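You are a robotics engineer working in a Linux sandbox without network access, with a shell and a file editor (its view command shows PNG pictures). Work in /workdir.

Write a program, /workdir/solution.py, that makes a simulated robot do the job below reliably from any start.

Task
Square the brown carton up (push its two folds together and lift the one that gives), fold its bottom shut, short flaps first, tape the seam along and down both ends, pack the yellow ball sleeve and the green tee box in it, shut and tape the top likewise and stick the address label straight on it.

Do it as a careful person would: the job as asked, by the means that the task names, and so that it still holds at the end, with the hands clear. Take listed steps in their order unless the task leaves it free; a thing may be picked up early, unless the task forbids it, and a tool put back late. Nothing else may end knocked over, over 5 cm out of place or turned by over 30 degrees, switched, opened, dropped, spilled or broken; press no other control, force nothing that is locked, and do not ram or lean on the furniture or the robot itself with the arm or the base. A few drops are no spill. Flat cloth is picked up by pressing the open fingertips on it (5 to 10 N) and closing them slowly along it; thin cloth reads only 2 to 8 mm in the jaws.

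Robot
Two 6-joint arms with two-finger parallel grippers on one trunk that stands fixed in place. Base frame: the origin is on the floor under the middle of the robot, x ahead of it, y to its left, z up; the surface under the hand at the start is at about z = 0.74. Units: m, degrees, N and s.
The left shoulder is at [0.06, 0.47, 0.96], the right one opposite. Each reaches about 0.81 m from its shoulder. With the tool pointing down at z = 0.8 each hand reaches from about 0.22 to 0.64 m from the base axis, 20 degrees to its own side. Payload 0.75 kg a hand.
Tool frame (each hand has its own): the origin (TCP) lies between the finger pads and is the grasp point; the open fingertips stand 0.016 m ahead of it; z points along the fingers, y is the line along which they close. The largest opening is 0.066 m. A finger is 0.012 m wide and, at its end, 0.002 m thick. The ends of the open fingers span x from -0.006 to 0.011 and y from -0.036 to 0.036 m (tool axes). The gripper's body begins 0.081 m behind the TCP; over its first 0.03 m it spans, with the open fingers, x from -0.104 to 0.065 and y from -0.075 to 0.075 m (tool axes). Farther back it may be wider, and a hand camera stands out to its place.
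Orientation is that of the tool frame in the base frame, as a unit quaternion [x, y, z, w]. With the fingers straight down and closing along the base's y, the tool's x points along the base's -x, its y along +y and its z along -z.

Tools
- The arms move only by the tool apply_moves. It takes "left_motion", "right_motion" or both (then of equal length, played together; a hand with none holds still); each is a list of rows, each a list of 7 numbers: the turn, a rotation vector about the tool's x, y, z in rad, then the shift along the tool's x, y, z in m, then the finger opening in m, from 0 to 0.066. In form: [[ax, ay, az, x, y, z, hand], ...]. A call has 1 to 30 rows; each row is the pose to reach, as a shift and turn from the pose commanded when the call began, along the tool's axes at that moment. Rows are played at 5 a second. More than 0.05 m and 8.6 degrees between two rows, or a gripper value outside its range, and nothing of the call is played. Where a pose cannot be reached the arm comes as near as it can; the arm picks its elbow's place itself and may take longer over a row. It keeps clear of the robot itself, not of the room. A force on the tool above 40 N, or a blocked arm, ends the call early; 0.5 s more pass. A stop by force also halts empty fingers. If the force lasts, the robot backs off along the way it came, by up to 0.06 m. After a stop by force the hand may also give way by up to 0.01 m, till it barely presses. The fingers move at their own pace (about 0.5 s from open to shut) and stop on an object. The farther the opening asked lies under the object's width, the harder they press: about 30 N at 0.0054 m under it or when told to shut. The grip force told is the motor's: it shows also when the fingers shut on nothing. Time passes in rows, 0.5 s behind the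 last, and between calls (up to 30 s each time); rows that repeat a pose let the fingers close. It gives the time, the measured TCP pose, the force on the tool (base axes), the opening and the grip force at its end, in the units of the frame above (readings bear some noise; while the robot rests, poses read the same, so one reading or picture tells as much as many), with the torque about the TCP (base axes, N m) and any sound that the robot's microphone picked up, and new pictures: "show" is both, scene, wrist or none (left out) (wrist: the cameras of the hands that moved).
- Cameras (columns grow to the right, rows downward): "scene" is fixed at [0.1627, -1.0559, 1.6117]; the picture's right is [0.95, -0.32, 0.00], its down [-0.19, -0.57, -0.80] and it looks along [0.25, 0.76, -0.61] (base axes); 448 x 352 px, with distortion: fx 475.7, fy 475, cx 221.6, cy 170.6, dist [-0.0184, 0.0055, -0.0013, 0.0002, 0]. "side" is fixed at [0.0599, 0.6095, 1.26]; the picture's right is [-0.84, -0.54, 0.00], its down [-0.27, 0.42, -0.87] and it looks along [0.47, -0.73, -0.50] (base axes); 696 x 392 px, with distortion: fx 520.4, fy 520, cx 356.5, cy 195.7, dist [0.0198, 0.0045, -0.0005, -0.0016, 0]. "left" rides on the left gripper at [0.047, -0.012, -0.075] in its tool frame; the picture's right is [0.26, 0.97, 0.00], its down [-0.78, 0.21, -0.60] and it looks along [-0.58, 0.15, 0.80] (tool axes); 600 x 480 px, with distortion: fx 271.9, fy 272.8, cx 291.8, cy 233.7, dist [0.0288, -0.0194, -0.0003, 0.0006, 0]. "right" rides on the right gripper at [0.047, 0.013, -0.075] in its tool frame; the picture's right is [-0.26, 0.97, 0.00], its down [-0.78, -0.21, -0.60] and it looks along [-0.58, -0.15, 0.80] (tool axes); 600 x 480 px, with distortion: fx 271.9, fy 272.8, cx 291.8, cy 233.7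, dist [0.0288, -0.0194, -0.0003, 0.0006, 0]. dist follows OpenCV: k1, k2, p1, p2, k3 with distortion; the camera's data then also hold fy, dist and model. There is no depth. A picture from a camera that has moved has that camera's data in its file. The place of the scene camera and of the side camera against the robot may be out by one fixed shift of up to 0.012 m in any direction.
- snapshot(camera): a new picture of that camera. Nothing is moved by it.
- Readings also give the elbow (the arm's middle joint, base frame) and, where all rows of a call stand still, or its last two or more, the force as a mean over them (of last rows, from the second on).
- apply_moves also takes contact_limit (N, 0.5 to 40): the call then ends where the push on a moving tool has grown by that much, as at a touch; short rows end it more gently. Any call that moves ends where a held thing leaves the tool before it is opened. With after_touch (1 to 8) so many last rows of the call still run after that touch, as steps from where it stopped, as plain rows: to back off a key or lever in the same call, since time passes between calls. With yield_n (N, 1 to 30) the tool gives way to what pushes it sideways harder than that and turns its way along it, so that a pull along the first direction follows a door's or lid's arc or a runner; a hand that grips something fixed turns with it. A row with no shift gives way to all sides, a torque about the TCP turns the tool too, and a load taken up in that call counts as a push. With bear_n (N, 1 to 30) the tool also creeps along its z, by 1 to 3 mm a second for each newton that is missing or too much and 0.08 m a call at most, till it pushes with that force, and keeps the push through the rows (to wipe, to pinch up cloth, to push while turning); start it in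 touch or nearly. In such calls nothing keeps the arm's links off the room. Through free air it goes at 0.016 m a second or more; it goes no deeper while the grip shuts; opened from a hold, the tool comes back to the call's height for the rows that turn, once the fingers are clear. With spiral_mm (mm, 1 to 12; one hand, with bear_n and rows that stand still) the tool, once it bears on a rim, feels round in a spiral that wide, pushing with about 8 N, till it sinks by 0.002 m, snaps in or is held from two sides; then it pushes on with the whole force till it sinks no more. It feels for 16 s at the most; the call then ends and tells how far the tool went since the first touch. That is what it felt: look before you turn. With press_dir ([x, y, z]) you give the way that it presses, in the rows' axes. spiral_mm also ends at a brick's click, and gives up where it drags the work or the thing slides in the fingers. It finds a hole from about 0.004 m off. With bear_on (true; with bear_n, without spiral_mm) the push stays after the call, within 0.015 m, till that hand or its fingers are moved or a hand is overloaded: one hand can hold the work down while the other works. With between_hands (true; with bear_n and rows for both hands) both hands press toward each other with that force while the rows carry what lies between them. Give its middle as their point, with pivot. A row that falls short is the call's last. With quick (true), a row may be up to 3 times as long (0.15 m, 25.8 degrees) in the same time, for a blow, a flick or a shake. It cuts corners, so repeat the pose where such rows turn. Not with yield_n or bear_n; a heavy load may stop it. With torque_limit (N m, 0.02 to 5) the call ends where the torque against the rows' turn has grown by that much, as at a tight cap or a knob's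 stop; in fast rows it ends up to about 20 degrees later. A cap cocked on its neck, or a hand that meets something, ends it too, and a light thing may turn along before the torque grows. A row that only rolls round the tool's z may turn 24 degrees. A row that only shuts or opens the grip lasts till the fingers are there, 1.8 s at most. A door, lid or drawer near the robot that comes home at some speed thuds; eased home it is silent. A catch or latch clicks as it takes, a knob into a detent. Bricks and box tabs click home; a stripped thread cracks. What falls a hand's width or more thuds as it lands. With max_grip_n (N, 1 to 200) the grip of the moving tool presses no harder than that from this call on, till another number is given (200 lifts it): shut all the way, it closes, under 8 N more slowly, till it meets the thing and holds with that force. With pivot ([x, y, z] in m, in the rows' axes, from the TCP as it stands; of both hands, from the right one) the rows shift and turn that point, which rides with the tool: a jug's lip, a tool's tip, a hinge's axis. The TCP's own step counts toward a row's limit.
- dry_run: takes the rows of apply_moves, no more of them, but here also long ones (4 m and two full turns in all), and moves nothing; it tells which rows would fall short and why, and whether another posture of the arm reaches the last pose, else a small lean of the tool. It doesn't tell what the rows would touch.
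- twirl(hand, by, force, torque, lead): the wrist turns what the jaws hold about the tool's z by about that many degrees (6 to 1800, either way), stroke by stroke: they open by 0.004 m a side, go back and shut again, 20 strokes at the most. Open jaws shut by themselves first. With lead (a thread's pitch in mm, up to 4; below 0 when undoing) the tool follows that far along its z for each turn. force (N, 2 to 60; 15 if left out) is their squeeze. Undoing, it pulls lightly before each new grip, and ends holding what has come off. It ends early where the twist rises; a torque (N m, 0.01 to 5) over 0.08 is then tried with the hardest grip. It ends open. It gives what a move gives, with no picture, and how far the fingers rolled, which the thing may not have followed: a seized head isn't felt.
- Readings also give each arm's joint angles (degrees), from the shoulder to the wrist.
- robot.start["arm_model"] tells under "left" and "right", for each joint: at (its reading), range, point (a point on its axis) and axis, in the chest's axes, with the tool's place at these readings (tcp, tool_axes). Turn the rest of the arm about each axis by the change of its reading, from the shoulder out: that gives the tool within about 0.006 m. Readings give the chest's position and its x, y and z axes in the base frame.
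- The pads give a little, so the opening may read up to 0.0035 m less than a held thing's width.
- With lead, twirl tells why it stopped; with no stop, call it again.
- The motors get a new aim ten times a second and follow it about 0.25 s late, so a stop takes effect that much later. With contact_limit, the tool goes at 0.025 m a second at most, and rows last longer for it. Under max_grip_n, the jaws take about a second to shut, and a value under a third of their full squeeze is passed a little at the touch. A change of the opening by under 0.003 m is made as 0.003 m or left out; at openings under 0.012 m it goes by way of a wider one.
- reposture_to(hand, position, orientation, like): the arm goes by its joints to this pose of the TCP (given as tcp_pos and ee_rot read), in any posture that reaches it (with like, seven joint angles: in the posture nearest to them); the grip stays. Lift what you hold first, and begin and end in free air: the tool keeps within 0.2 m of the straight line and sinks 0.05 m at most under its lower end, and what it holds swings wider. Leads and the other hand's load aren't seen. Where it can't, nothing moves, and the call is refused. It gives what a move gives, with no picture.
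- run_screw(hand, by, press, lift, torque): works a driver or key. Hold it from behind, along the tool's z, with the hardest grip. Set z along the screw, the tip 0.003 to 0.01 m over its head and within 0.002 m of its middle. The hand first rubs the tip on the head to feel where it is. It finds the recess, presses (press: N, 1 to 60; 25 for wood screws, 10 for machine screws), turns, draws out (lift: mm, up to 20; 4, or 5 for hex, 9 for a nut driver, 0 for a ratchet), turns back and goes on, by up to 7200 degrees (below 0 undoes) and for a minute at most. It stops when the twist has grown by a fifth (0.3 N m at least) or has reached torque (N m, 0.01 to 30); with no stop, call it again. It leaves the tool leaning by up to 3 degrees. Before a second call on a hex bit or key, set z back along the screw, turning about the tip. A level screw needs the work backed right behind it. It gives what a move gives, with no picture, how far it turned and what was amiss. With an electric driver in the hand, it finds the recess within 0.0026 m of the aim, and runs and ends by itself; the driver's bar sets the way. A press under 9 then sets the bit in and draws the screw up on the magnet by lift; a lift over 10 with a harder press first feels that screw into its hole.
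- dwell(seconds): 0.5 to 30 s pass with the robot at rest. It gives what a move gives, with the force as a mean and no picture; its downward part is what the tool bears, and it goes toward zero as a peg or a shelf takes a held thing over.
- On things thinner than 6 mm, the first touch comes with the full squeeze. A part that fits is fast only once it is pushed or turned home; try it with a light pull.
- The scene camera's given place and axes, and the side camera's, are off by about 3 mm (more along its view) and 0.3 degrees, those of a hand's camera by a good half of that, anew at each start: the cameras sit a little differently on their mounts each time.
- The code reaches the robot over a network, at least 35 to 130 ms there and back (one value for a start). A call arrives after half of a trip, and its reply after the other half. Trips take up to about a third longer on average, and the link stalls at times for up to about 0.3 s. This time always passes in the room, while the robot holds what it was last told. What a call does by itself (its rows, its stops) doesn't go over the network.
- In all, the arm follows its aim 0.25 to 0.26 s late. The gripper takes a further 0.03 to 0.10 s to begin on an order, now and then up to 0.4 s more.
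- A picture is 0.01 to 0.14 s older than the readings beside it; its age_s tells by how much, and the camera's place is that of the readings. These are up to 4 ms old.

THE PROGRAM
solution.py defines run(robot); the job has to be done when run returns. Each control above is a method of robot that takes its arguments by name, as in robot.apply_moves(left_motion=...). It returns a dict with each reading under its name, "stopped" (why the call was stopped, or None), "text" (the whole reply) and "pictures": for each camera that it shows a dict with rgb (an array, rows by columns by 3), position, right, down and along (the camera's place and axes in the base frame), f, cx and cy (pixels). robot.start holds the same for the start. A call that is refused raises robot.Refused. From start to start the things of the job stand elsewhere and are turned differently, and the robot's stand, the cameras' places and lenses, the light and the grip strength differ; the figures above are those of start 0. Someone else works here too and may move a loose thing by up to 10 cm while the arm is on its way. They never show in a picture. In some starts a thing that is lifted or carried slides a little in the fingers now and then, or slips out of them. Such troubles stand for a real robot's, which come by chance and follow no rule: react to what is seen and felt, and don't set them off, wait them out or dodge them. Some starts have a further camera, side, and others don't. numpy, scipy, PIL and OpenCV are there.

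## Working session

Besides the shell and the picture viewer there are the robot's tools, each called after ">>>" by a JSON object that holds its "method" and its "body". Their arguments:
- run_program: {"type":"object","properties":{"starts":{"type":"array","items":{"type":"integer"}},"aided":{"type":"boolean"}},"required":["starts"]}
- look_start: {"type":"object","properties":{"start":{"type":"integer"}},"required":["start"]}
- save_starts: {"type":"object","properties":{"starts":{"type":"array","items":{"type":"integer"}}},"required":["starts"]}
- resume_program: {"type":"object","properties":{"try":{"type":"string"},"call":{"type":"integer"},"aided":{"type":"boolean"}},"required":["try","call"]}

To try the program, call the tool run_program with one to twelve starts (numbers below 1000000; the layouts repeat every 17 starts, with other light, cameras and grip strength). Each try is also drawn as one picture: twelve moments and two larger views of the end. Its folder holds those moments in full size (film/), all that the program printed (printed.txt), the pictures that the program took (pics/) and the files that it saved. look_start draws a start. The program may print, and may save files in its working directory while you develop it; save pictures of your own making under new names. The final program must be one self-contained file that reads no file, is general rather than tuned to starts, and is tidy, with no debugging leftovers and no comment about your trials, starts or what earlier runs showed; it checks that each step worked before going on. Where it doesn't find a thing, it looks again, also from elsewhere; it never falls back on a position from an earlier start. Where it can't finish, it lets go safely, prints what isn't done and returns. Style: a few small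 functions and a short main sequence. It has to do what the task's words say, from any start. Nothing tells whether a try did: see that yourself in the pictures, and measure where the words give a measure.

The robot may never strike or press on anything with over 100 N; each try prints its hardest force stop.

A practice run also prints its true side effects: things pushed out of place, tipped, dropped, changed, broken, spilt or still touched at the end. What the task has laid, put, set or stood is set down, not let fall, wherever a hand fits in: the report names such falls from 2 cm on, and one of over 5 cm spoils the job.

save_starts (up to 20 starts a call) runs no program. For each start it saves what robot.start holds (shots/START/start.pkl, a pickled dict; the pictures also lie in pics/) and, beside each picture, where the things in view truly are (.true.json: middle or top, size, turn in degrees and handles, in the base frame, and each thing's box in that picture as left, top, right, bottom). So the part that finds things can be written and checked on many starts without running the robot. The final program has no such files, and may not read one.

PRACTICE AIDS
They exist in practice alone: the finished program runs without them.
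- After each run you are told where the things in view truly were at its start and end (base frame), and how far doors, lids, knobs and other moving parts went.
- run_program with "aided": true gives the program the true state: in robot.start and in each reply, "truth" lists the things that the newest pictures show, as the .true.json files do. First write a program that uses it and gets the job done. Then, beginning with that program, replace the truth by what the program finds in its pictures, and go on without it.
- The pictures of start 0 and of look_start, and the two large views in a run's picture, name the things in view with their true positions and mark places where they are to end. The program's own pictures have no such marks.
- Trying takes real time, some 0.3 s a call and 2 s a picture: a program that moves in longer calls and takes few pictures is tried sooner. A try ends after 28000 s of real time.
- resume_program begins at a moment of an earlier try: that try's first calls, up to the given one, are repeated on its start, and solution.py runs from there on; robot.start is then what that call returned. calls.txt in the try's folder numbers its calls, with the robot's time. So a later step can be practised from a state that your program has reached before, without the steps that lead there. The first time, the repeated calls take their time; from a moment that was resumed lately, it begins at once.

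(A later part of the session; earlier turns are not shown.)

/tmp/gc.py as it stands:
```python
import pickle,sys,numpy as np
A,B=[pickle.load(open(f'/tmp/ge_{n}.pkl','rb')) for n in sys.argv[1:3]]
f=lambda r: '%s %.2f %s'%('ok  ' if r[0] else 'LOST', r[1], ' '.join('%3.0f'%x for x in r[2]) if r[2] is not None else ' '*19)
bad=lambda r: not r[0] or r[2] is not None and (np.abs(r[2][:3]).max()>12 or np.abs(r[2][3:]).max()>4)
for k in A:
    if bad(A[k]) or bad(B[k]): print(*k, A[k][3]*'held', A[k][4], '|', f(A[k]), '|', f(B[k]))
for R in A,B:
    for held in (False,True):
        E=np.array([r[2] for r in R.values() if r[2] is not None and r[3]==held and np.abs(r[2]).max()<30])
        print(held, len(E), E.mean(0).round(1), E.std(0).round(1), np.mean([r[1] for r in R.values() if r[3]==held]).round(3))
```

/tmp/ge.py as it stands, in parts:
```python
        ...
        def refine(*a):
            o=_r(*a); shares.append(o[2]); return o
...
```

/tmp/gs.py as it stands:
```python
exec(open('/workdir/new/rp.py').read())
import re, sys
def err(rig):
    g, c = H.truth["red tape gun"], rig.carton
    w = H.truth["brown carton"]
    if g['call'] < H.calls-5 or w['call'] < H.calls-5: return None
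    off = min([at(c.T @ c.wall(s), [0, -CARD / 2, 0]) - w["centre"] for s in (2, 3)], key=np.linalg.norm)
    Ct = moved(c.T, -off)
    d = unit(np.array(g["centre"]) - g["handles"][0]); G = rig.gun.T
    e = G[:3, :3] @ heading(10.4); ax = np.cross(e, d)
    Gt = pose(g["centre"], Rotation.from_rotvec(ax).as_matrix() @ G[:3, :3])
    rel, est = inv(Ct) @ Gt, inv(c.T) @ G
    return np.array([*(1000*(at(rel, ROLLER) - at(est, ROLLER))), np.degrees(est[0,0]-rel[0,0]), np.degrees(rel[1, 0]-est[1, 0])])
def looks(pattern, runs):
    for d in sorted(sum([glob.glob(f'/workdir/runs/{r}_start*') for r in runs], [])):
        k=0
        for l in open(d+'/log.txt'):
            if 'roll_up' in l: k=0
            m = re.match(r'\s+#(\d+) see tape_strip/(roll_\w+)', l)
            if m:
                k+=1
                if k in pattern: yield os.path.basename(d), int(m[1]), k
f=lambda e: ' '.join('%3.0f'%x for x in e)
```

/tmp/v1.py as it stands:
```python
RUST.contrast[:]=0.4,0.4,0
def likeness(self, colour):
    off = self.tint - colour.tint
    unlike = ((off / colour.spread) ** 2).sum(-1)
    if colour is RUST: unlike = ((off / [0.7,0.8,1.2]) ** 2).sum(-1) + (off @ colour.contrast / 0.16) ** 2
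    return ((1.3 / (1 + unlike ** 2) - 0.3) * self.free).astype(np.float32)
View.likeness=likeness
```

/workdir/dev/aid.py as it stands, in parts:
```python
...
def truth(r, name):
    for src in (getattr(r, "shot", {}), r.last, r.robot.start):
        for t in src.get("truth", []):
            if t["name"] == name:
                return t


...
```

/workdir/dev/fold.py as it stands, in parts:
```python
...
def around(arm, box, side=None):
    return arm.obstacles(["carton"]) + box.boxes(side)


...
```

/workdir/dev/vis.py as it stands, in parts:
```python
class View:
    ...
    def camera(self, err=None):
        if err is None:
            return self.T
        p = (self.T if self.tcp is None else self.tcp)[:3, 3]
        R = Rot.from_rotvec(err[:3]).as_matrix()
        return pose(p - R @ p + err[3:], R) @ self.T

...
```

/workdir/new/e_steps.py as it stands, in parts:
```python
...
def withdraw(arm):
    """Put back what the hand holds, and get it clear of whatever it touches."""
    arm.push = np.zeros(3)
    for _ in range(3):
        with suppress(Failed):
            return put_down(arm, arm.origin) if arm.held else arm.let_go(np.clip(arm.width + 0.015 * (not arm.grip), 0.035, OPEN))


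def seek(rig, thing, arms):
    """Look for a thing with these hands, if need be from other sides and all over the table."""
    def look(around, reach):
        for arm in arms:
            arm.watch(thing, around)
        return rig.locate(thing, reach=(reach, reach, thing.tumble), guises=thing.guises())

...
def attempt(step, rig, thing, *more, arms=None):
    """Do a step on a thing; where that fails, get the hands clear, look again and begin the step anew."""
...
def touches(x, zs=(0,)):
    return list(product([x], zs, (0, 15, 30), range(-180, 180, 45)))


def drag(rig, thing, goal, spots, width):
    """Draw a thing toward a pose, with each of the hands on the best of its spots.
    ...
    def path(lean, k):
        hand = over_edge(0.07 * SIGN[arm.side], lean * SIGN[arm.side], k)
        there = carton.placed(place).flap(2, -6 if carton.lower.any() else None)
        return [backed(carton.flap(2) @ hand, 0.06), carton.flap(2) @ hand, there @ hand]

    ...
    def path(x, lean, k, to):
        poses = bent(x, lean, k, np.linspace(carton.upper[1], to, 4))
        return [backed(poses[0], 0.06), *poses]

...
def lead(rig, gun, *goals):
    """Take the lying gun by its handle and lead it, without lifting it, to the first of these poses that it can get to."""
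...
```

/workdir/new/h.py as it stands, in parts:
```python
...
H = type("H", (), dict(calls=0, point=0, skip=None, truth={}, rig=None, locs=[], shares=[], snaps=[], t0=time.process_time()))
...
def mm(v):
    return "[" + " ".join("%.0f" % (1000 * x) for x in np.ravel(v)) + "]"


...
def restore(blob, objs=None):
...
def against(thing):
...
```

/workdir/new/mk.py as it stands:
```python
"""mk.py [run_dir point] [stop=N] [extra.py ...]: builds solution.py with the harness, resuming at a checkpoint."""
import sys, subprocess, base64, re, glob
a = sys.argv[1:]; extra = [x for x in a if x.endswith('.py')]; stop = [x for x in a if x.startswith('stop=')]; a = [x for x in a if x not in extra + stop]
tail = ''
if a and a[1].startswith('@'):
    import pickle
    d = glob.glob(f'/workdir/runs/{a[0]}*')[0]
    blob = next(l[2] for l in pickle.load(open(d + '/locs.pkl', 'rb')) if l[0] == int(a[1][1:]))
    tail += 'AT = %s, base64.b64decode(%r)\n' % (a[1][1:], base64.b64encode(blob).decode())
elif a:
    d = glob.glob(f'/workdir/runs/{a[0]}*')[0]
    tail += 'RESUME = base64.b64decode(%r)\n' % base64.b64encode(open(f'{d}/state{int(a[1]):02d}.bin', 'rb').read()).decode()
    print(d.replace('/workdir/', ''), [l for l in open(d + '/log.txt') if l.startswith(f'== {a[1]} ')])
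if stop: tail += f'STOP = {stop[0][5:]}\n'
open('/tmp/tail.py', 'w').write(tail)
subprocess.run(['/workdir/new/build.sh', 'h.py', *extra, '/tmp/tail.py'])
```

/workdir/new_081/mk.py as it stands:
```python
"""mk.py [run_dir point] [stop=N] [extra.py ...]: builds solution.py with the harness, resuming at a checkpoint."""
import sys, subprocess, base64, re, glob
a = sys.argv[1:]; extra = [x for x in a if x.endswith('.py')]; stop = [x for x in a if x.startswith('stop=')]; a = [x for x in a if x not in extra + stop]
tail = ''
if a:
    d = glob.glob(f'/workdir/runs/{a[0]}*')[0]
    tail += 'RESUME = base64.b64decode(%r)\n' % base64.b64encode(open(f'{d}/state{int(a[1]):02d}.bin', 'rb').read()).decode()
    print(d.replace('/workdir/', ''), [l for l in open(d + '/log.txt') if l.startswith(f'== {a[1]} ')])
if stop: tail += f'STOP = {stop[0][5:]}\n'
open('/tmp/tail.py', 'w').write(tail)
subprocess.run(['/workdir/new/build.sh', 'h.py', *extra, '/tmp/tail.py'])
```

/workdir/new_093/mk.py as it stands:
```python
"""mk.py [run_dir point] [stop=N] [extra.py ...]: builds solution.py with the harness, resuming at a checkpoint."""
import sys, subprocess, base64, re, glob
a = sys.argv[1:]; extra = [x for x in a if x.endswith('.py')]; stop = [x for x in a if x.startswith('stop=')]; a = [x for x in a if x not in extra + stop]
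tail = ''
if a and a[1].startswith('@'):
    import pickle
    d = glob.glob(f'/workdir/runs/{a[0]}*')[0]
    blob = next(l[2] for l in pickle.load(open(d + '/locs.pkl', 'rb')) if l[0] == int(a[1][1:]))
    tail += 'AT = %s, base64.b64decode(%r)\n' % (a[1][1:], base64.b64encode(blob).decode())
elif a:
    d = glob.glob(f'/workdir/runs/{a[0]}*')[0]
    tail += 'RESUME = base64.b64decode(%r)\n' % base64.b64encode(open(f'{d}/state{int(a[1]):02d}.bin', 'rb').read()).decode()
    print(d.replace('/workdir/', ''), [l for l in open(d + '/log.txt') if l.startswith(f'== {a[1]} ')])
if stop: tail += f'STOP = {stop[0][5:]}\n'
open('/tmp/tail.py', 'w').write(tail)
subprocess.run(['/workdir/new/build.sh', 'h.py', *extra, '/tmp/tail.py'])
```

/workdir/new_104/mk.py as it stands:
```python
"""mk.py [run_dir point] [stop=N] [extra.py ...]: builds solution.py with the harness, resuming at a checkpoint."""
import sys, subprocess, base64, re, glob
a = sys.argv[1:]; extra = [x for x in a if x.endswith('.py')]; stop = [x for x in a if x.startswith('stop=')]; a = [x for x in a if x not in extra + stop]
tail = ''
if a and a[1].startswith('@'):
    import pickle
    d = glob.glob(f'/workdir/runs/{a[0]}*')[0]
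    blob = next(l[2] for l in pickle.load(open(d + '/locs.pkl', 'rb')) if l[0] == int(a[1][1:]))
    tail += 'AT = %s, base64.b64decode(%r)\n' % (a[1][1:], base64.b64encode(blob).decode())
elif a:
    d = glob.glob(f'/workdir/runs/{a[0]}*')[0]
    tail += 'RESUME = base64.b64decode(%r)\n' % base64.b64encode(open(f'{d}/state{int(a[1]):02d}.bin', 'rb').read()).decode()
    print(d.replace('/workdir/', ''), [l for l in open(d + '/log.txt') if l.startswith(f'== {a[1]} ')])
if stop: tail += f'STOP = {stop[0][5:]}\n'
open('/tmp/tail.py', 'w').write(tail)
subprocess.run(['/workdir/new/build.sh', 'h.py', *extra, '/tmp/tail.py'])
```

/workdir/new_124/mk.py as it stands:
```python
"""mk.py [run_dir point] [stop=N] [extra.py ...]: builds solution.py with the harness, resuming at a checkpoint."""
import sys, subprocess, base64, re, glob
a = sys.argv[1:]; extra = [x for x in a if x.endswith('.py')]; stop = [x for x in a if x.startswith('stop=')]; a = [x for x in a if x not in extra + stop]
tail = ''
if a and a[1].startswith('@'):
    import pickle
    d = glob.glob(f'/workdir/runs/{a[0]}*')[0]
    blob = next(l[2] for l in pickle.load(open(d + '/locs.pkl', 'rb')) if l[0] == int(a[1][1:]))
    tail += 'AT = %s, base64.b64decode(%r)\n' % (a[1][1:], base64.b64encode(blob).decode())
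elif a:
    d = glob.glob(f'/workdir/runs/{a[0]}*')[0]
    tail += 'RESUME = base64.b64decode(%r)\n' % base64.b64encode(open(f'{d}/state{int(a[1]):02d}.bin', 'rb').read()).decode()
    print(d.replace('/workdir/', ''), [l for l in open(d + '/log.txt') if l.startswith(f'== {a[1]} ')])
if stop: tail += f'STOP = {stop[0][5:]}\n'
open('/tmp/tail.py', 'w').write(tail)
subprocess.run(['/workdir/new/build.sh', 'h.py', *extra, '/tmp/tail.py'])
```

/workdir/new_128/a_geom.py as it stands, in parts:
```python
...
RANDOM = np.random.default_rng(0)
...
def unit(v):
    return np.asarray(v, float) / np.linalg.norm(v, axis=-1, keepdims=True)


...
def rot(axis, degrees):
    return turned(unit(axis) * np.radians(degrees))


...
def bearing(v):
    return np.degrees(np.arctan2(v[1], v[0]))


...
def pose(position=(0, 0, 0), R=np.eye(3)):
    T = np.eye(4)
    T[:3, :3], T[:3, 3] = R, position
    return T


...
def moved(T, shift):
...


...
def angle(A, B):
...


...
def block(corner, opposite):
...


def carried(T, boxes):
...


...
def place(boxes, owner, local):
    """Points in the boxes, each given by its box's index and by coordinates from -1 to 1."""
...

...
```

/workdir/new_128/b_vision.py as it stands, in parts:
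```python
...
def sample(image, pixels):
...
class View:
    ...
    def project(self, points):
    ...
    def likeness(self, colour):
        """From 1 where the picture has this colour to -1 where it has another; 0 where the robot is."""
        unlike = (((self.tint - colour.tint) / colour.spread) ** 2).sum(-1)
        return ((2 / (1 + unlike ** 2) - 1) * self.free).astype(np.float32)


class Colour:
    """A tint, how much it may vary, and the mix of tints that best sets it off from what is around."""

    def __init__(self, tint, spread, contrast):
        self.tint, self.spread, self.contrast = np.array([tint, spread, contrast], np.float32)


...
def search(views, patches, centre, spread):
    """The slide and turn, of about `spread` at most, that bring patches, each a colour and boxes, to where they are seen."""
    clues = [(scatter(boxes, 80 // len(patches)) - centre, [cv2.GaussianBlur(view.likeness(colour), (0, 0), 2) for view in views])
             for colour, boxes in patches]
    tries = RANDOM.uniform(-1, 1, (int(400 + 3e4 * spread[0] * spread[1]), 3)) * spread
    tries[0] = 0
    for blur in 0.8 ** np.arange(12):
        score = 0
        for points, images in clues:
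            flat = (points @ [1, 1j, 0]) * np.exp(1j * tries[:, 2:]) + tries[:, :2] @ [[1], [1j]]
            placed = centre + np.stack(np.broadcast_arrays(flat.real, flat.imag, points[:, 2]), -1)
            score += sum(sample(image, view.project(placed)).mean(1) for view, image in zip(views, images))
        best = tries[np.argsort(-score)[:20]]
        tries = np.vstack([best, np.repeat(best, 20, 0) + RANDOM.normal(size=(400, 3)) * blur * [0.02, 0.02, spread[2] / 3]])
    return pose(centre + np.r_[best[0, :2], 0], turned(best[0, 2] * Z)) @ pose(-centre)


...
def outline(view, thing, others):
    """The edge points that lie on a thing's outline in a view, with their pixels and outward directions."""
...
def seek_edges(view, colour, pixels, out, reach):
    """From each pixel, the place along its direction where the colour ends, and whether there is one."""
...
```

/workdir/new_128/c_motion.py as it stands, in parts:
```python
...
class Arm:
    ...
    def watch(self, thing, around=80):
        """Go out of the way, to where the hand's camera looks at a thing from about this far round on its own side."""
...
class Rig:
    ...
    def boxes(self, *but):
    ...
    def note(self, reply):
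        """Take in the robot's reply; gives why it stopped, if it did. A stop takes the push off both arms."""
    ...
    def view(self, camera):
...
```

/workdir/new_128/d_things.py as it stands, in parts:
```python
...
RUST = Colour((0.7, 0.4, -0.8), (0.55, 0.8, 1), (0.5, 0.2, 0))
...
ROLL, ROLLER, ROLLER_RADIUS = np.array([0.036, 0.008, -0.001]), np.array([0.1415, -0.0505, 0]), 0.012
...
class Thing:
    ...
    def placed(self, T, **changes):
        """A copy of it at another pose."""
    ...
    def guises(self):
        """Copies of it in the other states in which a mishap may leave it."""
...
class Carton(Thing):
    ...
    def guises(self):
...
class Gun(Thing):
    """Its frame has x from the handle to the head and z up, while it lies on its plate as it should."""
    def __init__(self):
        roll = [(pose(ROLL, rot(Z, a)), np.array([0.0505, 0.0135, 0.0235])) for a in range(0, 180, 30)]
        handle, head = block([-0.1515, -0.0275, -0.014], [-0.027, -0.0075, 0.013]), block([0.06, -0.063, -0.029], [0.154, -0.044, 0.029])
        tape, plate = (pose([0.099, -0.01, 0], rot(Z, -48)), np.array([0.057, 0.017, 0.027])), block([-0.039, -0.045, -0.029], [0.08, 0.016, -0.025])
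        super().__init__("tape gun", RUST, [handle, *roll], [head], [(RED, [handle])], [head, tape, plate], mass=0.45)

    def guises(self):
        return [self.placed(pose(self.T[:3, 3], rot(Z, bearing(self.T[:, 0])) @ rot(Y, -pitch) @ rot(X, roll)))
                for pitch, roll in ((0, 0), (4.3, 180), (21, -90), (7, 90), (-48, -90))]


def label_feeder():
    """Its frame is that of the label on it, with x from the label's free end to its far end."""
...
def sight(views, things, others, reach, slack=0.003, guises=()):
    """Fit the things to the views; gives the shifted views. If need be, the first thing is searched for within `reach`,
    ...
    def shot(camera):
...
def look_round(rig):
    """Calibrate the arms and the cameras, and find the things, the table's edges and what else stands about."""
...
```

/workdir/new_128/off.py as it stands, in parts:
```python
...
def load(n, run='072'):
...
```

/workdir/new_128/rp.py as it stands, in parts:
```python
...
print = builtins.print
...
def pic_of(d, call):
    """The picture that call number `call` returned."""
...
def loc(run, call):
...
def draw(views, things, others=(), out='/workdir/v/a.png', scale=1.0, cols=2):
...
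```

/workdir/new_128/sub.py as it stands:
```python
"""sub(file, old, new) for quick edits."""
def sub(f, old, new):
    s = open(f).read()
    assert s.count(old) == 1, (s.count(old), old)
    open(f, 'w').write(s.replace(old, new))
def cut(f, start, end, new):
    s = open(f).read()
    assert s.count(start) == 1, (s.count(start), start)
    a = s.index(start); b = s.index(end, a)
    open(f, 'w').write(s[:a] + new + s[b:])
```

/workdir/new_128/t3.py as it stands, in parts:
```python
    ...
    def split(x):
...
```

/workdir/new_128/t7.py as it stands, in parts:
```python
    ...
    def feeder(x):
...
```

View /workdir/v/a.png

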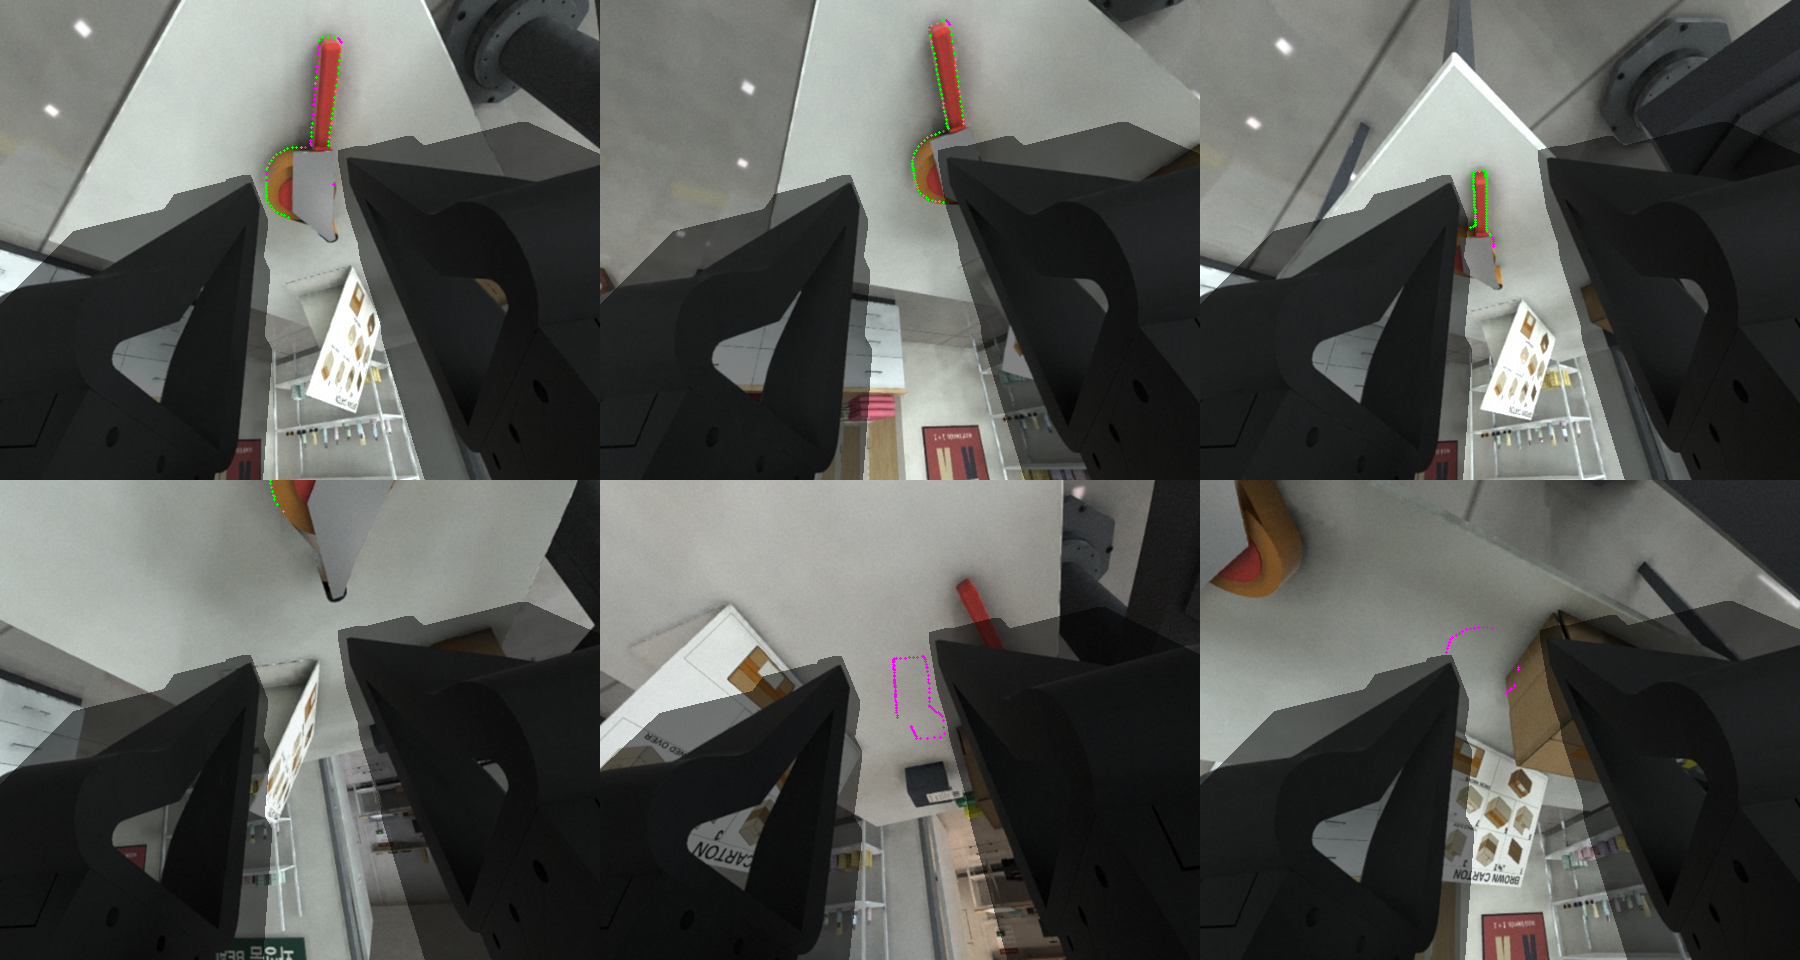

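```bash
cd /workdir; cat > /tmp/t.py <<'EOF'
exec(open('/workdir/new/rp.py').read())
exec(open('/tmp/v1.py').read())
import re
from scipy.optimize import least_squares
data=[]
for d in sorted(glob.glob('/workdir/runs/12[48]_start*')):
    log=open(d+'/log.txt').read()
    cs=[int(m) for m in re.findall(r'#(\d+) see tape_strip/take_gun', log)][:1]+[int(m) for m in re.findall(r'#(\d+) see put_back/(?:lead|look|turn_over) .*tilt', log)][:3]
    for c in cs:
        rig, views, things, k = loc(os.path.basename(d), c); g=things[0]
        try: sh=sight(views, things, rig.boxes(*things), (0.12,0.12,0.5), guises=g.guises() if k.get('guises') else ())
        except Failed: continue
        data.append(([v for v in sh if v.camera.name=='right'], g.T, rig.boxes(g)))
print(len(data))
def model(p):
    x0,x1,yc,zc,hy,az,by,hz,R,W=p
    roll = [(pose(ROLL, rot(Z, a)), np.array([R, R*0.2679, W])) for a in range(0, 180, 30)]
    g=Gun(); g.bright=[block([x0,yc-hy,zc-az],[x1,yc+hy,zc+az]),block([x0,yc-by,zc-hz],[x1,yc+by,zc+hz])]+roll
    return g
p=np.array([-0.1515,-0.027,-0.0175,-0.0005,0.011,0.009,0.006,0.015,0.0505,0.0235])
print('old',np.mean([refine(v,[Gun().placed(T)],o,0.003)[2] for v,T,o in data if v]))
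for it in range(3):
    E=[];S=[]
    for v,T,o in data:
        if not v: continue
        (vv,),(g,),s=refine(v,[model(p).placed(T)],o,0.003); S.append(s)
        owner, local, pixels, out = outline(vv, g, o); found, clear = seek_edges(vv, g.colour, pixels, out, 5)
        E.append((vv,g.T,owner[clear],local[clear],found[clear],out[clear]))
    def res(q):
        m=model(q); return np.concatenate([((v.project(place(carried(T,m.bright),ow,lo))-f)*ou).sum(1) for v,T,ow,lo,f,ou in E])
    p=least_squares(res,p,loss='soft_l1',x_scale=1e-3).x; print(np.mean(S).round(3),np.min(S).round(2),(p*1000).round(1))
EOF
python3 /tmp/t.py
```

```text
31
old 0.8995026389760181
0.866 0.45 [-151.5  -26.7  -17.1   -1.8   10.3   11.7    6.6   16.2   50.1   25.3]
0.906 0.71 [-151.5  -26.5  -17.1   -2.    10.2   12.1    7.4   16.1   49.7   26.5]
0.901 0.71 [-151.4  -26.5  -17.1   -2.1   10.2   12.1    7.8   16.    49.5   27.1]
```

```bash
cd /workdir/new; ls; grep -n "likeness\|search(" [a-f]_*.py; sed -n '1,25p' d_things.py; sed -n '/^def survey/,$p' d_things.py
```

```text
a_geom.py
b_vision.py
build.sh
c_motion.py
d_things.py
e_steps.py
ed.py
f_main.py
h.py
lay.py
layouts.pkl
mk.py
mock.py
mock0.py
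off.py
peek.py
pl.py
rough.pkl
rp.py
sub.py
t1.py
t10.py
t11.py
t12.py
t13.py
t14.py
t15.py
t16.py
t17.py
t18.py
t19.py
t2.py
t3.py
t4.py
t5.py
t6.py
t7.py
t8.py
t9.py
x1.py
x2.py
x3.py
b_vision.py:73:    def likeness(self, colour):
b_vision.py:138:def search(views, patches, centre, spread):
b_vision.py:140:    clues = [(scatter(boxes, 80 // len(patches)) - centre, [cv2.GaussianBlur(view.likeness(colour), (0, 0), 2) for view in views])
d_things.py:182:        change = search([view.without(others if reach[0] > 0.2 else []) for view in views], guess.patches(), guess.T[:3, 3], reach)


# ---------------------------------------------------------------- the things of the job

BROWN = Colour((0.21, 0.3, -0.55), (0.11, 0.16, 0.8), (1, 1, 0))
YELLOW = Colour((0.02, 1.1, -0.35), (0.15, 0.55, 1), (0, 0.5, 0))
GREEN = Colour((-0.53, 0.26, -0.85), (0.35, 0.28, 1.2), (-1, 0, 0))
RUST = Colour((0.7, 0.4, -0.8), (0.55, 0.8, 1), (0.5, 0.2, 0))
RED = Colour((1.1, 0.15, -0.9), (0.5, 0.4, 1), (1, 0, 0))
SLATE = Colour((-0.06, -0.11, -1.0), (0.1, 0.12, 0.7), (0, 0, -0.5))
WHITE = Colour((0, -0.02, 0.2), (0.08, 0.1, 0.5), (-0.5, -0.5, 0.4))
LENGTH, WIDTH, HEIGHT, FLAP, CARD = 0.21, 0.15, 0.101, 0.0755, 0.003
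TOP = HEIGHT / 2 + CARD
FEEDER_HEIGHT = 0.075
LABEL = np.array([0.095, 0.06, 0.0004])
ROLL, ROLLER, ROLLER_RADIUS = np.array([0.036, 0.008, -0.001]), np.array([0.1415, -0.0505, 0]), 0.012

# How far a thing may be from where it is thought to be: three shifts, three turns, a carton's skew and four folds.
SLIDING = np.r_[0.02, 0.02, 0, 0, 0, 0.2, np.zeros(5)]
RACKING = SLIDING + np.r_[np.zeros(6), 8, np.zeros(4)]
FLAPPING = RACKING + np.r_[np.zeros(7), [6] * 4]
HELD = np.r_[[0.005] * 3, [0.06] * 3, np.zeros(5)]


class Thing:
def survey(rig):
    """Views from all round, each with the joint readings at which it was taken."""
    def shot(camera):
        rig.note(rig.robot.dwell(seconds=0.5))
        return rig.shoot(rig.view(camera)), camera.arm and camera.arm.q

    shots = []
    for arm in rig.arms:
        arm.travel(HOME)
    for arm in rig.arms:
        for q in SURVEY[arm.side]:
            arm.travel(np.radians(q + RANDOM.uniform(-2, 2, 6)))
            shots.append(shot(arm.camera))
        arm.travel(HOME)
    return shots + [shot(camera) for camera in rig.cameras]


class Calibration:
    """Finds the arms' and the cameras' errors from the shots of a survey."""

    def __init__(self, rig, shots):
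        self.rig, self.shots, self.matches = rig, shots, Matches([view for view, _ in shots])
        arm = [0.045] * 6 + [0.003] * 3 + [0.006, 0.006, 0] + [0.002] * 2
        mounts = [np.array([3, 3, 5, 5, 5, 5]) * (0.0006 if camera.arm else 0.001) for camera in rig.cameras]
        self.spread = np.concatenate([arm, arm, [0.007] * 3, *mounts])
        self.x = np.zeros(len(self.spread))

    def chains(self, x):
        return {arm: Chain(arm.side, error) for arm, error in zip(self.rig.arms, (x[:14], x[14:28]))}

    def mounts(self, x):
        return {camera: moved(camera.mount @ pose(error[:3], turned(error[3:])), x[28:31] * (not camera.arm))
                for camera, error in zip(self.rig.cameras, x[31:len(self.x)].reshape(-1, 6))}

    def views(self, x):
        chains, mounts = self.chains(x), self.mounts(x)
        return [view.posed((chains[view.camera.arm].forward(q) if view.camera.arm else np.eye(4)) @ mounts[view.camera])
                for view, q in self.shots]

    def roughly(self):
        """Make the views agree on their features."""
        for scale in (40, 28, 20, 14, 10, 7, 5, 3, 2, 1.5, 1, 1):
            self.x = solve(lambda x: self.matches.misses(self.views(x)), self.x, self.spread, scale)
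        if len(self.matches.places(self.views(self.x))) < 300:
            raise Failed("the pictures have too little in common to calibrate the arms")
        return self.views(self.x)

    def finely(self, things):
        """Make them agree also on the outlines of things that lie on the table, and hand the result to the rig."""
        def scene(x):
            slid = zip(things, np.split(x[len(self.x):], len(things)))
            return self.views(x), [thing.varied(shift) for thing, shift in slid]

        spread = np.r_[self.spread, np.tile(SLIDING, len(things))]
        x, _ = fit(scene, np.r_[self.x, np.zeros(len(spread) - len(self.x))], spread, [], (6, 4, 3), self.matches.misses)
        views, chains, mounts = self.views(x), self.chains(x), self.mounts(x)
        for arm in chains:
            arm.chain = arm.calibrated = chains[arm]
        for camera in mounts:
            camera.mount = mounts[camera]
        return views


def balance(camera, views):
    """Learn in which tint a camera shows the table."""
    top, own = grid(np.arange(0.36, 0.7, 0.01), np.arange(-0.6, 0.3, 0.01)), [v for v in views if v.camera is camera]
    tints = np.vstack([sample(view.tint, view.project(top))[view.sees(top)] for view in own])
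    cast = np.median(tints[tints[:, 2] >= np.median(tints[:, 2])], 0)
    camera.white = camera.white + cast
    for view in own:
        view.tint -= cast


def anywhere(views, thing):
    """Find a thing, wherever on the table it lies."""
    thing = thing.placed(pose(MID_TABLE, thing.T[:3, :3]))
    sight(views, [thing], [], (0.35, 0.8, np.pi), slack=0)
    return thing


def table_edge(views, lines):
    """Of lines of points at the table's height, the one that all the views show as an edge."""
    def sharpness(view):
        pixels, brightness = view.project(lines), view.tint[..., 2]
        out = unit(np.gradient(pixels, axis=1) @ [[0, -1], [1, 0]] + 1e-9)
        near, far = (np.abs(sample(brightness, pixels + k * out) - sample(brightness, pixels - k * out)) for k in (1.5, 5))
        return (np.minimum(near, np.minimum(far, 0.08)) * view.sees(lines)).sum(1)

    return lines[np.argmax(sum(map(sharpness, views)))]


def table_corner(views, things):
    """Where the table's near edge and its left end meet."""
    views = [view.without([box for thing in things for box in thing.boxes()]) for view in views]
    x, y, _ = np.array([thing.T[:3, 3] for thing in things]).T
    xs, ys = np.arange(0.2, x.min(), 0.002), np.arange(y.max() + 0.04, 0.9, 0.002)
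    near = table_edge(views, np.array([grid([x], np.arange(-0.5, 0.25, 0.01)) for x in xs]))[0, 0]
    return near, table_edge(views, np.array([grid(near + np.arange(0.02, 0.4, 0.01), [y]) for y in ys]))[0, 1]


def clutter(points):
    """A box, turned and leaning as they do, round the features that stand over the table."""
    points = points[np.all((points > [0.5, -0.8, 0.83]) & (points < [1.1, 0.6, 1.15]), 1)]
    _, cell, counts = np.unique(np.round(points / 0.02), axis=0, return_inverse=True, return_counts=True)
    solid = points[counts[cell.ravel()] >= 4]
    if len(solid) < 100:
        return UNSEEN[1:]
    R = axes(np.linalg.eigh(np.cov(solid.T))[1][:, 0], y=Z)
    feet = solid - (solid[:, 2:] - TABLE) * R[:, 1] / R[2, 1]
    low, high = np.percentile(np.vstack([solid, feet]) @ R, [0.5, 99.5], axis=0)
    return carried(pose(R=R), [block(low - [0.04, 0, 0.005], high + [0.04, 0.04, 0.005])])


def look_round(rig):
    """Calibrate the arms and the cameras, and find the things, the table's edges and what else stands about."""
    rig.furniture = FURNITURE + UNSEEN
    calibration = Calibration(rig, survey(rig))
    views = calibration.roughly()
    for camera in rig.cameras:
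        balance(camera, views)
    things = [anywhere(views, thing) for thing in (
        Carton(), Cuboid("ball sleeve", YELLOW, 0.135, 0.046, 0.046), Cuboid("tee box", GREEN, 0.095, 0.05, 0.03))]
    views = calibration.finely(things)
    things = [anywhere(views, thing) for thing in [*things, label_feeder(), Gun()]]
    rig.carton, rig.sleeve, rig.tees, rig.feeder, rig.gun = rig.things = things
    if rig.carton.T[1, 0] < 0:
        rig.carton.T = swung(rig.carton.T, rot(Z, 180))
    rig.near_edge, rig.left_end = table_corner(views, things)
    rig.furniture = FURNITURE + clutter(calibration.matches.places(views))
```

```bash
cd /workdir/new; cat off.py | head -40; cat > /tmp/e.py <<'EOF'
import sys; sys.path.insert(0,'/workdir/new')
from sub import *
sub('b_vision.py','''        """From 1 where the picture has this colour to -1 where it has another; 0 where the robot is."""
        unlike = (((self.tint - colour.tint) / colour.spread) ** 2).sum(-1)
        return ((2 / (1 + unlike ** 2) - 1) * self.free).astype(np.float32)
''','''        """From 1 where the picture has this colour to -0.3 where it has another; 0 where the robot is."""
        off = self.tint - colour.tint
        unlike = ((off / colour.spread) ** 2).sum(-1) + (off @ colour.contrast / colour.band) ** 2
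        return ((1.3 / (1 + unlike ** 2) - 0.3) * self.free).astype(np.float32)
''')
sub('b_vision.py','''    """A tint, how much it may vary, and the mix of tints that best sets it off from what is around."""

    def __init__(self, tint, spread, contrast):
        self.tint, self.spread, self.contrast = np.array([tint, spread, contrast], np.float32)
''','''    """A tint and how much it may vary; the mix of tints that best sets it off from what is around, and how much that may."""

    def __init__(self, tint, spread, contrast, band=np.inf):
        (self.tint, self.spread, self.contrast), self.band = np.array([tint, spread, contrast], np.float32), band
''')
sub('d_things.py','RUST = Colour((0.7, 0.4, -0.8), (0.55, 0.8, 1), (0.5, 0.2, 0))','RUST = Colour((0.7, 0.4, -0.8), (0.7, 0.8, 1.2), (0.4, 0.4, 0), 0.16)')
EOF
python3 /tmp/e.py; sed -n '/^def scatter/,/^def /p' b_vision.py
```

```text
"""Offline helpers: load the code base, replay survey pickles."""
import pickle, sys, time, glob
for f in sorted(glob.glob('/workdir/new/[a-f]_*.py')): exec(compile(open(f).read(), f, 'exec'))
np.set_printoptions(suppress=True, linewidth=200, precision=2)
class Rob: pass
def load(n, run='072'):
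    tr, out = pickle.load(open(f'/workdir/runs/{run}_start{n}/cal.pkl','rb'))
    k = 14 if run == '071' else 22
    rob = Rob(); rob.start = dict(out[k][2], pictures={c: p for c, p, s, t in out[k:]})
    rig = Rig(rob); shots = []; truth = {}
    for c, p, s, t in out:
        rig.last = s; cam = next(x for x in rig.cameras if x.name == c)
        shots.append((rig.view(cam).develop(p), cam.arm.q if cam.arm else None))
        truth.update({x['name']: x for x in t})
    return rig, shots, truth
def draw(view, things, scale=1.0, mask=True):
    im = view.rgb.copy()
    if mask: im[view.free == 0] = (im[view.free == 0] * 0.6 + [0, 0, 90]).astype(np.uint8)
    for t in things:
        o, l, px, out = outline(view, t.looks(), [])
        for p in px: cv2.circle(im, tuple(np.round(p).astype(int)), 1, (255, 0, 255), -1)
    return cv2.resize(im, None, fx=scale, fy=scale, interpolation=cv2.INTER_AREA if scale < 1 else cv2.INTER_CUBIC)
def sheet(ims, cols=4, out='/workdir/v/a.png'):
    h = max(i.shape[0] for i in ims); w = max(i.shape[1] for i in ims)
    M = np.zeros(((len(ims) + cols - 1) // cols * h, cols * w, 3), np.uint8)
    for k, i in enumerate(ims): M[k // cols * h:k // cols * h + i.shape[0], k % cols * w:k % cols * w + i.shape[1]] = i
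    cv2.imwrite(out, M[..., ::-1])
def scatter(boxes, count):
    """Points spread through the boxes, more of them in the larger ones."""
    area = np.array([np.sort(half)[1:].prod() for _, half in boxes])
    return place(boxes, RANDOM.choice(len(boxes), count, p=area / area.sum()), RANDOM.uniform(-1, 1, (count, 3)))


def search(views, patches, centre, spread):
```

```bash
cd /workdir/new; cat > /tmp/e.py <<'EOF'
import sys; sys.path.insert(0,'/workdir/new')
from sub import *
sub('d_things.py','''[head, tape, plate], mass=0.45)

''','''[head, tape, plate], mass=0.45)

    def patches(self):
        """Face down, its plate hides all but one side of the roll."""
        whole, handle = super().patches()
        return [whole if self.T[2, 2] > -0.5 else (RUST, carried(self.T, [block([0, 0.018, -0.024], [0.07, 0.05, 0.022])])), handle]

''')
EOF
python3 /tmp/e.py; ls ../runs/072_start*/cal.pkl | wc -l; cat > /tmp/sv.py <<'EOF'
exec(open('/workdir/new/off.py').read())
for d in sorted(glob.glob('/workdir/runs/072_start*'))[int(sys.argv[1])::2]:
    n=d.split('start')[1]; rig, shots, truth = load(n)
    survey=lambda rig: shots
    try: look_round(rig)
    except Failed as e: print(n,e); continue
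    print(n, *[(1000*(t.T[:2,3]-truth[k]['centre'][:2])).round() for t,k in ((rig.sleeve,'yellow ball sleeve'),(rig.tees,'green tee box'),(rig.feeder,'address label'),(rig.gun,'red tape gun'))], round(bearing(rig.gun.T[:,0])-truth['red tape gun']['yaw']), round((bearing(rig.carton.T[:,0])-truth['brown carton']['yaw'])%360), round((bearing(rig.feeder.T[:,0])-truth['label feeder']['yaw'])%360), flush=True)
EOF
time (python3 /tmp/sv.py 0 & python3 /tmp/sv.py 1; wait)
```

```text
5
13 [6. 0.] [ 5. -0.] [ 4. -0.] [ 3. -2.] 1 180 90
16 [3. 0.] [3. 2.] [ 2. -0.] [3. 4.] 1 180 89
4 [7. 1.] [7. 1.] [ 7. -0.] [6. 1.] 0 180 90
5 [-3.  1.] [-4. -1.] [-3. -1.] [-3. -1.] 1 182 90
9 [1. 4.] [0. 3.] [1. 3.] [-0.  6.] 1 180 90
real	2m27.775s
user	4m1.131s
sys	0m6.052s
```

```bash
cd /workdir; cat > /tmp/oe.py <<'EOF'
exec(open('/tmp/gs.py').read())
n=0
for d in sorted(sum([glob.glob(f'/workdir/runs/{r}_start*') for r in (124,128)],[])):
    L={l[0]:l for l in pickle.load(open(d + '/locs.pkl', 'rb'))}
    for line in open(d+'/log.txt'):
        m=re.match(r'\s+#(\d+) (see|LOST) (\S+) (carton|ball sleeve|tee box|label feeder|label) \[?([\d.]+),? ([\d.]+)', line)
        if not m or 'roll_' in line: continue
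        c, snaps, blob, truth, last = L[int(m[1])]
        objs, (things, k) = restore(blob); rig = objs['rig']; rig.note(last); H.truth, H.calls, H.rig = truth, c, rig
        if any(a.held in things for a in rig.arms): continue
        views=[shot(rig, pic_of(d, s)) for s in snaps if s <= c]; g=things[0]; n+=1
        try: sight(views, things, rig.boxes(*things), k.get('reach',(0.12,0.12,0.5)), guises=g.guises() if k.get('guises') else ()); new=1000*g.T[:2,3]
        except Failed: new=None
        old=re.search(r'\] \[(-?\d+) (-?\d+)\] ', line); old=old and np.array([float(old[1]),float(old[2])])
        if (old is None)!=(new is None) or old is not None and np.abs(old-new).max()>4: print(os.path.basename(d), c, m[3], m[4], old, new is not None and new.round(), against(g)[:30])
print(n)
EOF
time (python3 /tmp/oe.py & python3 /tmp/ge.py c "pass" g; wait); python3 /tmp/gc.py b c 2>/dev/null | grep -v "LOST.*LOST"
```

```text
124_start108 945 fill tee box [752. 127.] [634. -49.] err [-5 -0 0] -0 tilt 180
124_start108 966 fill tee box None [635. -48.] err [-4 1 0] 1 tilt 180
124_start108 972 fill tee box None [637. -48.] err [-2 1 0] -0 tilt 180
124_start108 980 fill tee box None [633. -49.] err [-6 0 0] 2 tilt 180
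124_start108 998 fill tee box None [634. -49.] err [-5 0 0] 1 tilt 180
124_start108 1005 fill tee box None [632. -51.] err [-7 -2 0] 6 tilt 180
124_start118 448 shut_long/on_flaps carton [408. -36.] [408. -32.] err [5 1 0] -0 w92 b 87 95 60 
128_start110 399 shut_long/on_flaps carton [415. -37.] [412. -32.] err [-0 2 0] 2 w92 b 87 92 59 
128_start111 793 fill/look ball sleeve None [473. 218.] err [-2 -0 0] 2 tilt 0
57
124_start104 741  85 | LOST 0.59                     | ok   0.70                    
131_start104 1070  176 | ok   0.74 -39  25   2   4 -176 | ok   0.74 -39  25   2   4 -176
131_start104 1075  176 | LOST 0.53                     | ok   0.73   0  -4  -3   5  -0
131_start104 1097  176 | ok   0.79 -34  24   2   1 -176 | ok   0.79 -34  24   2   1 -176
131_start104 1100  176 | LOST 0.53                     | ok   0.68  -7 -52  -3 173  -0
False 24 [-5.8 -1.  -1.1  0.7 -0.1] [3.  1.7 1.  0.5 0.1] 0.853
True 0 nan nan nan
False 25 [-5.5 -1.  -1.1  0.8 -0.1] [3.2 1.8 1.1 1.1 0.1] 0.861
True 0 nan nan nan
real	2m23.744s
user	4m18.263s
sys	0m2.181s
```

```bash
cd /workdir/new; cat > /tmp/e.py <<'EOF'
import sys; sys.path.insert(0,'/workdir/new')
from sub import *
sub('b_vision.py','''        score = 0
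''','''        scores = []
''')
sub('b_vision.py','''            score += sum(sample(image, view.project(placed)).mean(1) for view, image in zip(views, images))
        best = tries[np.argsort(-score)[:20]]''','''            scores.append(sum(sample(image, view.project(placed)).mean(1) for view, image in zip(views, images)))
        best = tries[np.argsort(-np.mean(scores, 0) - np.min(scores, 0))[:20]]''')
sub('e_steps.py','''            arm.watch(thing, around)
''','''            arm.watch(thing, around + RANDOM.uniform(-25, 25))
''')
EOF
python3 /tmp/e.py; cd ..; time (python3 /tmp/sv.py 0 & python3 /tmp/ge.py d "pass" g; wait); python3 /tmp/gc.py c d 2>/dev/null | grep -v "LOST.*LOST"
```

```text
13 [6. 0.] [ 5. -0.] [ 4. -0.] [ 3. -2.] 1 180 90
4 [7. 1.] [7. 1.] [ 7. -0.] [6. 1.] 0 180 90
9 [1. 4.] [0. 3.] [1. 3.] [-0.  6.] 1 180 90
124_start107 782  90 | ok   0.97                     | LOST 0.25                    
131_start104 1070  176 | ok   0.74 -39  25   2   4 -176 | LOST 0.63                    
131_start104 1075  176 | ok   0.73   0  -4  -3   5  -0 | ok   0.77   8 -11  -3  22  -0
131_start104 1097  176 | ok   0.79 -34  24   2   1 -176 | ok   0.80  -5  -2  -3  -1  -0
131_start104 1100  176 | ok   0.68  -7 -52  -3 173  -0 | LOST 0.65                    
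False 25 [-5.5 -1.  -1.1  0.8 -0.1] [3.2 1.8 1.1 1.1 0.1] 0.861
True 0 nan nan nan
False 26 [-5.2 -1.3 -1.2  1.4 -0.1] [3.9 2.5 1.1 4.2 0.1] 0.841
True 0 nan nan nan
real	2m37.816s
user	4m52.100s
sys	0m3.758s
```

```bash
cd /workdir/new; cat > x1.py <<'EOF'


def job(rig):
    gun = rig.gun
    def pull(v):
        before = gun.T
        try: drag(rig, gun, moved(gun.T, 0.06 * unit(v * [1, 1, 0])), {rig.right: touches(ROLL[0])}, 0.02)
        except Failed as e: print("F", e); withdraw(rig.right)
        seek(rig, gun, [rig.right])
        print("PULLED", mm(0.06 * unit(v * [1, 1, 0])), mm((gun.T - before)[:3, 3]), "%.0f" % angle(gun.T, before))
    seek(rig, gun, [rig.right])
    pull(Y)
    attempt(put_back, rig, rig.gun, arms=[rig.right])
    pull(-X)
    lead(rig, gun, *[gun.T @ pose(R=rot(X, -a)) for a in (70, 62, 55)]); seek(rig, gun, [rig.right])
    pull(gun.T[:3, 0]); pull(-gun.T[:3, 0]); pull(-gun.T[:3, 2] + gun.T[:3, 0]); pull(gun.T[:3, 2] - gun.T[:3, 0])
    attempt(put_back, rig, rig.gun, arms=[rig.right])
    print("OK")
EOF
python3 mk.py 128_start104 @1060 x1.py
```

```text
(no output)
```

>>> {"method": "resume_program", "body": {"try": "runs/128_start104", "call": 1060, "aided": true}}

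```text
start 104: the program ran to its end; ended at 1730 s after 218 calls; force stops 0; side effects: mail carton back top is still touched; mail carton front top is still touched; picture: runs/132_start104/film.png
truly, at the start (base frame, m): brown carton middle [0.462, -0.1, 0.742], turned -105.0 degrees; yellow ball sleeve middle [0.345, 0.113, 0.763], turned 105.0 degrees; brown carton inside top [0.419, -0.088, 0.818], turned -105.0 degrees; green tee box middle [0.463, 0.095, 0.755], turned 88.0 degrees; address label middle [0.522, 0.264, 0.815], turned -89.0 degrees; brown carton back bottom flap middle [0.337, -0.221, 0.751], turned to 0.0 degrees (shut 90.0, open 0.0); brown carton back wall middle [0.423, -0.245, 0.751], turned to 178.0 degrees (shut 90.0, open 0.0); brown carton front bottom flap middle [0.376, -0.077, 0.742], turned to 0.0 degrees (shut 90.0, open 0.0); brown carton left bottom flap middle [0.388, -0.049, 0.748], turned to 0.0 degrees (shut 90.0, open 0.0); brown carton right bottom flap middle [0.333, -0.251, 0.744], turned to -0.0 degrees (shut 90.0, open 0.0); brown carton left wall middle [0.47, -0.071, 0.748], turned to 2.0 degrees (shut 90.0, open 0.0); brown carton back top flap middle [0.508, -0.268, 0.751], turned to 0.0 degrees (shut 90.0, open 0.0); label feeder middle [0.558, 0.264, 0.777], turned -89.0 degrees; brown carton front top flap middle [0.548, -0.124, 0.742], turned to 0.0 degrees (shut 90.0, open 0.0); brown carton left top flap middle [0.552, -0.093, 0.748], turned to 0.0 degrees (shut 90.0, open 0.0); red tape gun middle [0.492, -0.525, 0.769], turned 5.0 degrees
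truly, at the end (base frame, m): brown carton middle [0.342, -0.06, 0.792], turned 90.0 degrees; address label middle [0.522, 0.264, 0.815], turned -89.0 degrees; brown carton right top flap middle [0.419, 0.009, 0.839], turned to 90.0 degrees (shut 90.0, open 0.0); brown carton right wall middle [0.42, 0.047, 0.792], turned to 89.9 degrees (shut 90.0, open 0.0); brown carton back top flap middle [0.458, -0.06, 0.843], turned to 90.3 degrees (shut 90.0, open 0.0); brown carton front top flap middle [0.381, -0.06, 0.843], turned to 90.3 degrees (shut 90.0, open 0.0); brown carton back wall middle [0.496, -0.06, 0.792], turned to 90.1 degrees (shut 90.0, open 0.0); brown carton left top flap middle [0.419, -0.129, 0.836], turned to 94.7 degrees (shut 90.0, open 0.0); brown carton left wall middle [0.419, -0.167, 0.792], turned to 89.9 degrees (shut 90.0, open 0.0); label feeder middle [0.558, 0.264, 0.777], turned -89.0 degrees; red tape gun middle [0.488, -0.525, 0.769], turned 6.0 degrees; leaflet middle [0.811, -0.085, 0.873], turned -110.0 degrees
truly, parts that move: brown carton back bottom flap turns from 90 (shut) to 0 (open) degrees: 0 at the start, 0 to 0 on the way, 0 at the end; brown carton back wall turns from 90 (shut) to 0 (open) degrees: 178 at the start, 90.1 to 178 on the way, 90.1 at the end; brown carton front bottom flap turns from 90 (shut) to 0 (open) degrees: 0 at the start, 0 to 0 on the way, 0 at the end; brown carton left bottom flap turns from 90 (shut) to 0 (open) degrees: 0 at the start, 0 to 0 on the way, 0 at the end; brown carton right bottom flap turns from 90 (shut) to 0 (open) degrees: -0 at the start, -0 to -0 on the way, -0 at the end; brown carton left wall turns from 90 (shut) to 0 (open) degrees: 2 at the start, 2 to 89.9 on the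 way, 89.9 at the end; brown carton back top flap turns from 90 (shut) to 0 (open) degrees: 0 at the start, 0 to 90.3 on the way, 90.3 at the end; brown carton front top flap turns from 90 (shut) to 0 (open) degrees: 0 at the start, 0 to 90.3 on the way, 90.3 at the end
```

```bash
cd /workdir; grep -v " see " runs/132_start104/log.txt | cut -c1-170; grep "see" runs/132_start104/log.txt | grep -o "tilt.*" | tr '\n' ' '
```

```text
  r pull/drag cost 0.14 (0.036 0 0 90) [ -10   29   84    0   65 -100]
  #1077 press r pull/drag [0 0 -0] [ 3.  1. 10.]
  #1082 LOST pull/drag tape gun [0.4, 0.43, 0.4, 0.5] ri le  err [-4 4 -5] -3 tilt 180
F the tape gun is not to be seen
PULLED [0 60 0] [-2 53 0] 2
== 1 put_back tape gun #1090 t=1487 cpu=8
  r put_back/turn_over cost 0.08 (0 -1 0.16) [-22  17 116   0  44 -68]
  #1099 grasp r put_back/turn_over w=21.6 f=33
  r put_back/turn_over cost 0.54 (-35 [494 -480 769]) [  -4   15   71   12  113 -152]
  r put_back/lead cost 0.08 (0 1 0) [  1  17 115   0  46  29]
  #1120 grasp r put_back/lead w=21.6 f=33
  #1134 LOST pull/drag tape gun [0.5, 0.16, 0.13, 0.4] ri le  err [-7 0 0] 0 tilt 0
  r pull/drag cost 0.20 (0.036 0 0 0) [-6 27 89  0 62 -7]
F the tape gun is not to be seen
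PULLED [-60 -0 -0] [-0 -1 0] 0
  r job/lead cost 0.12 (0 1 0) [-13  15 117   0  45 -20]
  #1150 grasp r job/lead w=21.6 f=33
  r pull/drag cost 0.26 (0.036 0 0 0) [-5 15 96  0 66 -5]
  #1168 press r pull/drag [0 0 -0] [-1. -0. 15.]
PULLED [57 18 0] [2 9 0] 11
  r pull/drag cost 0.09 (0.036 0 0 0) [-5 16 96  0 66 -5]
  #1186 press r pull/drag [0 0 -0] [-1.  0. 14.]
PULLED [-60 -6 -0] [-49 -10 0] 3
  r pull/drag cost 0.18 (0.036 0 0 -45) [ -6   7 109   0  62  38]
  #1213 press r pull/drag [0 0 -1] [2. 0. 6.]
PULLED [47 -37 0] [47 -35 0] 1
  r pull/drag cost 0.18 (0.036 0 0 0) [-10  16  95   0  67 -11]
  #1231 press r pull/drag [0 0 -0] [-4.  0. 12.]
PULLED [-47 37 -0] [-41 29 0] 1
== 2 put_back tape gun #1242 t=1684 cpu=22
  r put_back/lead cost 0.20 (0 -1 0) [-14   2 135   0  41 156]
  #1252 grasp r put_back/lead w=33.6 f=33
  r put_back/lead cost 0.08 (0 1 0) [-15   4 134   0  39  -3]
  #1270 grasp r put_back/lead w=21.6 f=33
OK
tilt 176 tilt 176 tilt 176 tilt 180 tilt 180 tilt 0 tilt 0 tilt 0 tilt 0 tilt 0 tilt 90 tilt 90 tilt 90 tilt 90 tilt 90 tilt 90 tilt 90 tilt 90 tilt 90 tilt 90 tilt 90 tilt 90 tilt 90 tilt 90 tilt 90 tilt 90 tilt 0 tilt 0 tilt 0 
```

```bash
cd /workdir; cat > /tmp/t.py <<'EOF'
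exec(open('/workdir/new/rp.py').read())
vs=[]; ims=[]
for c in (1134,1082):
    rig, views, things, k = loc('132_start104', c); o=rig.boxes(things[0])
    print([refine([v],things,o,0.003)[2] for v in views],[len(outline(v,things[0],o)[0]) for v in views])
    r=refine(views,things,o,0.003); draw(r[0], r[1], o); ims.append(cv2.imread('/workdir/v/a.png'))
cv2.imwrite('/workdir/v/a.png',np.vstack(ims))
EOF
python3 /tmp/t.py
```

```text
[np.float64(0.5), np.float64(0.3333333333333333)] [24, 12]
[np.float64(0.4), np.float64(0.0)] [18, 0]
```

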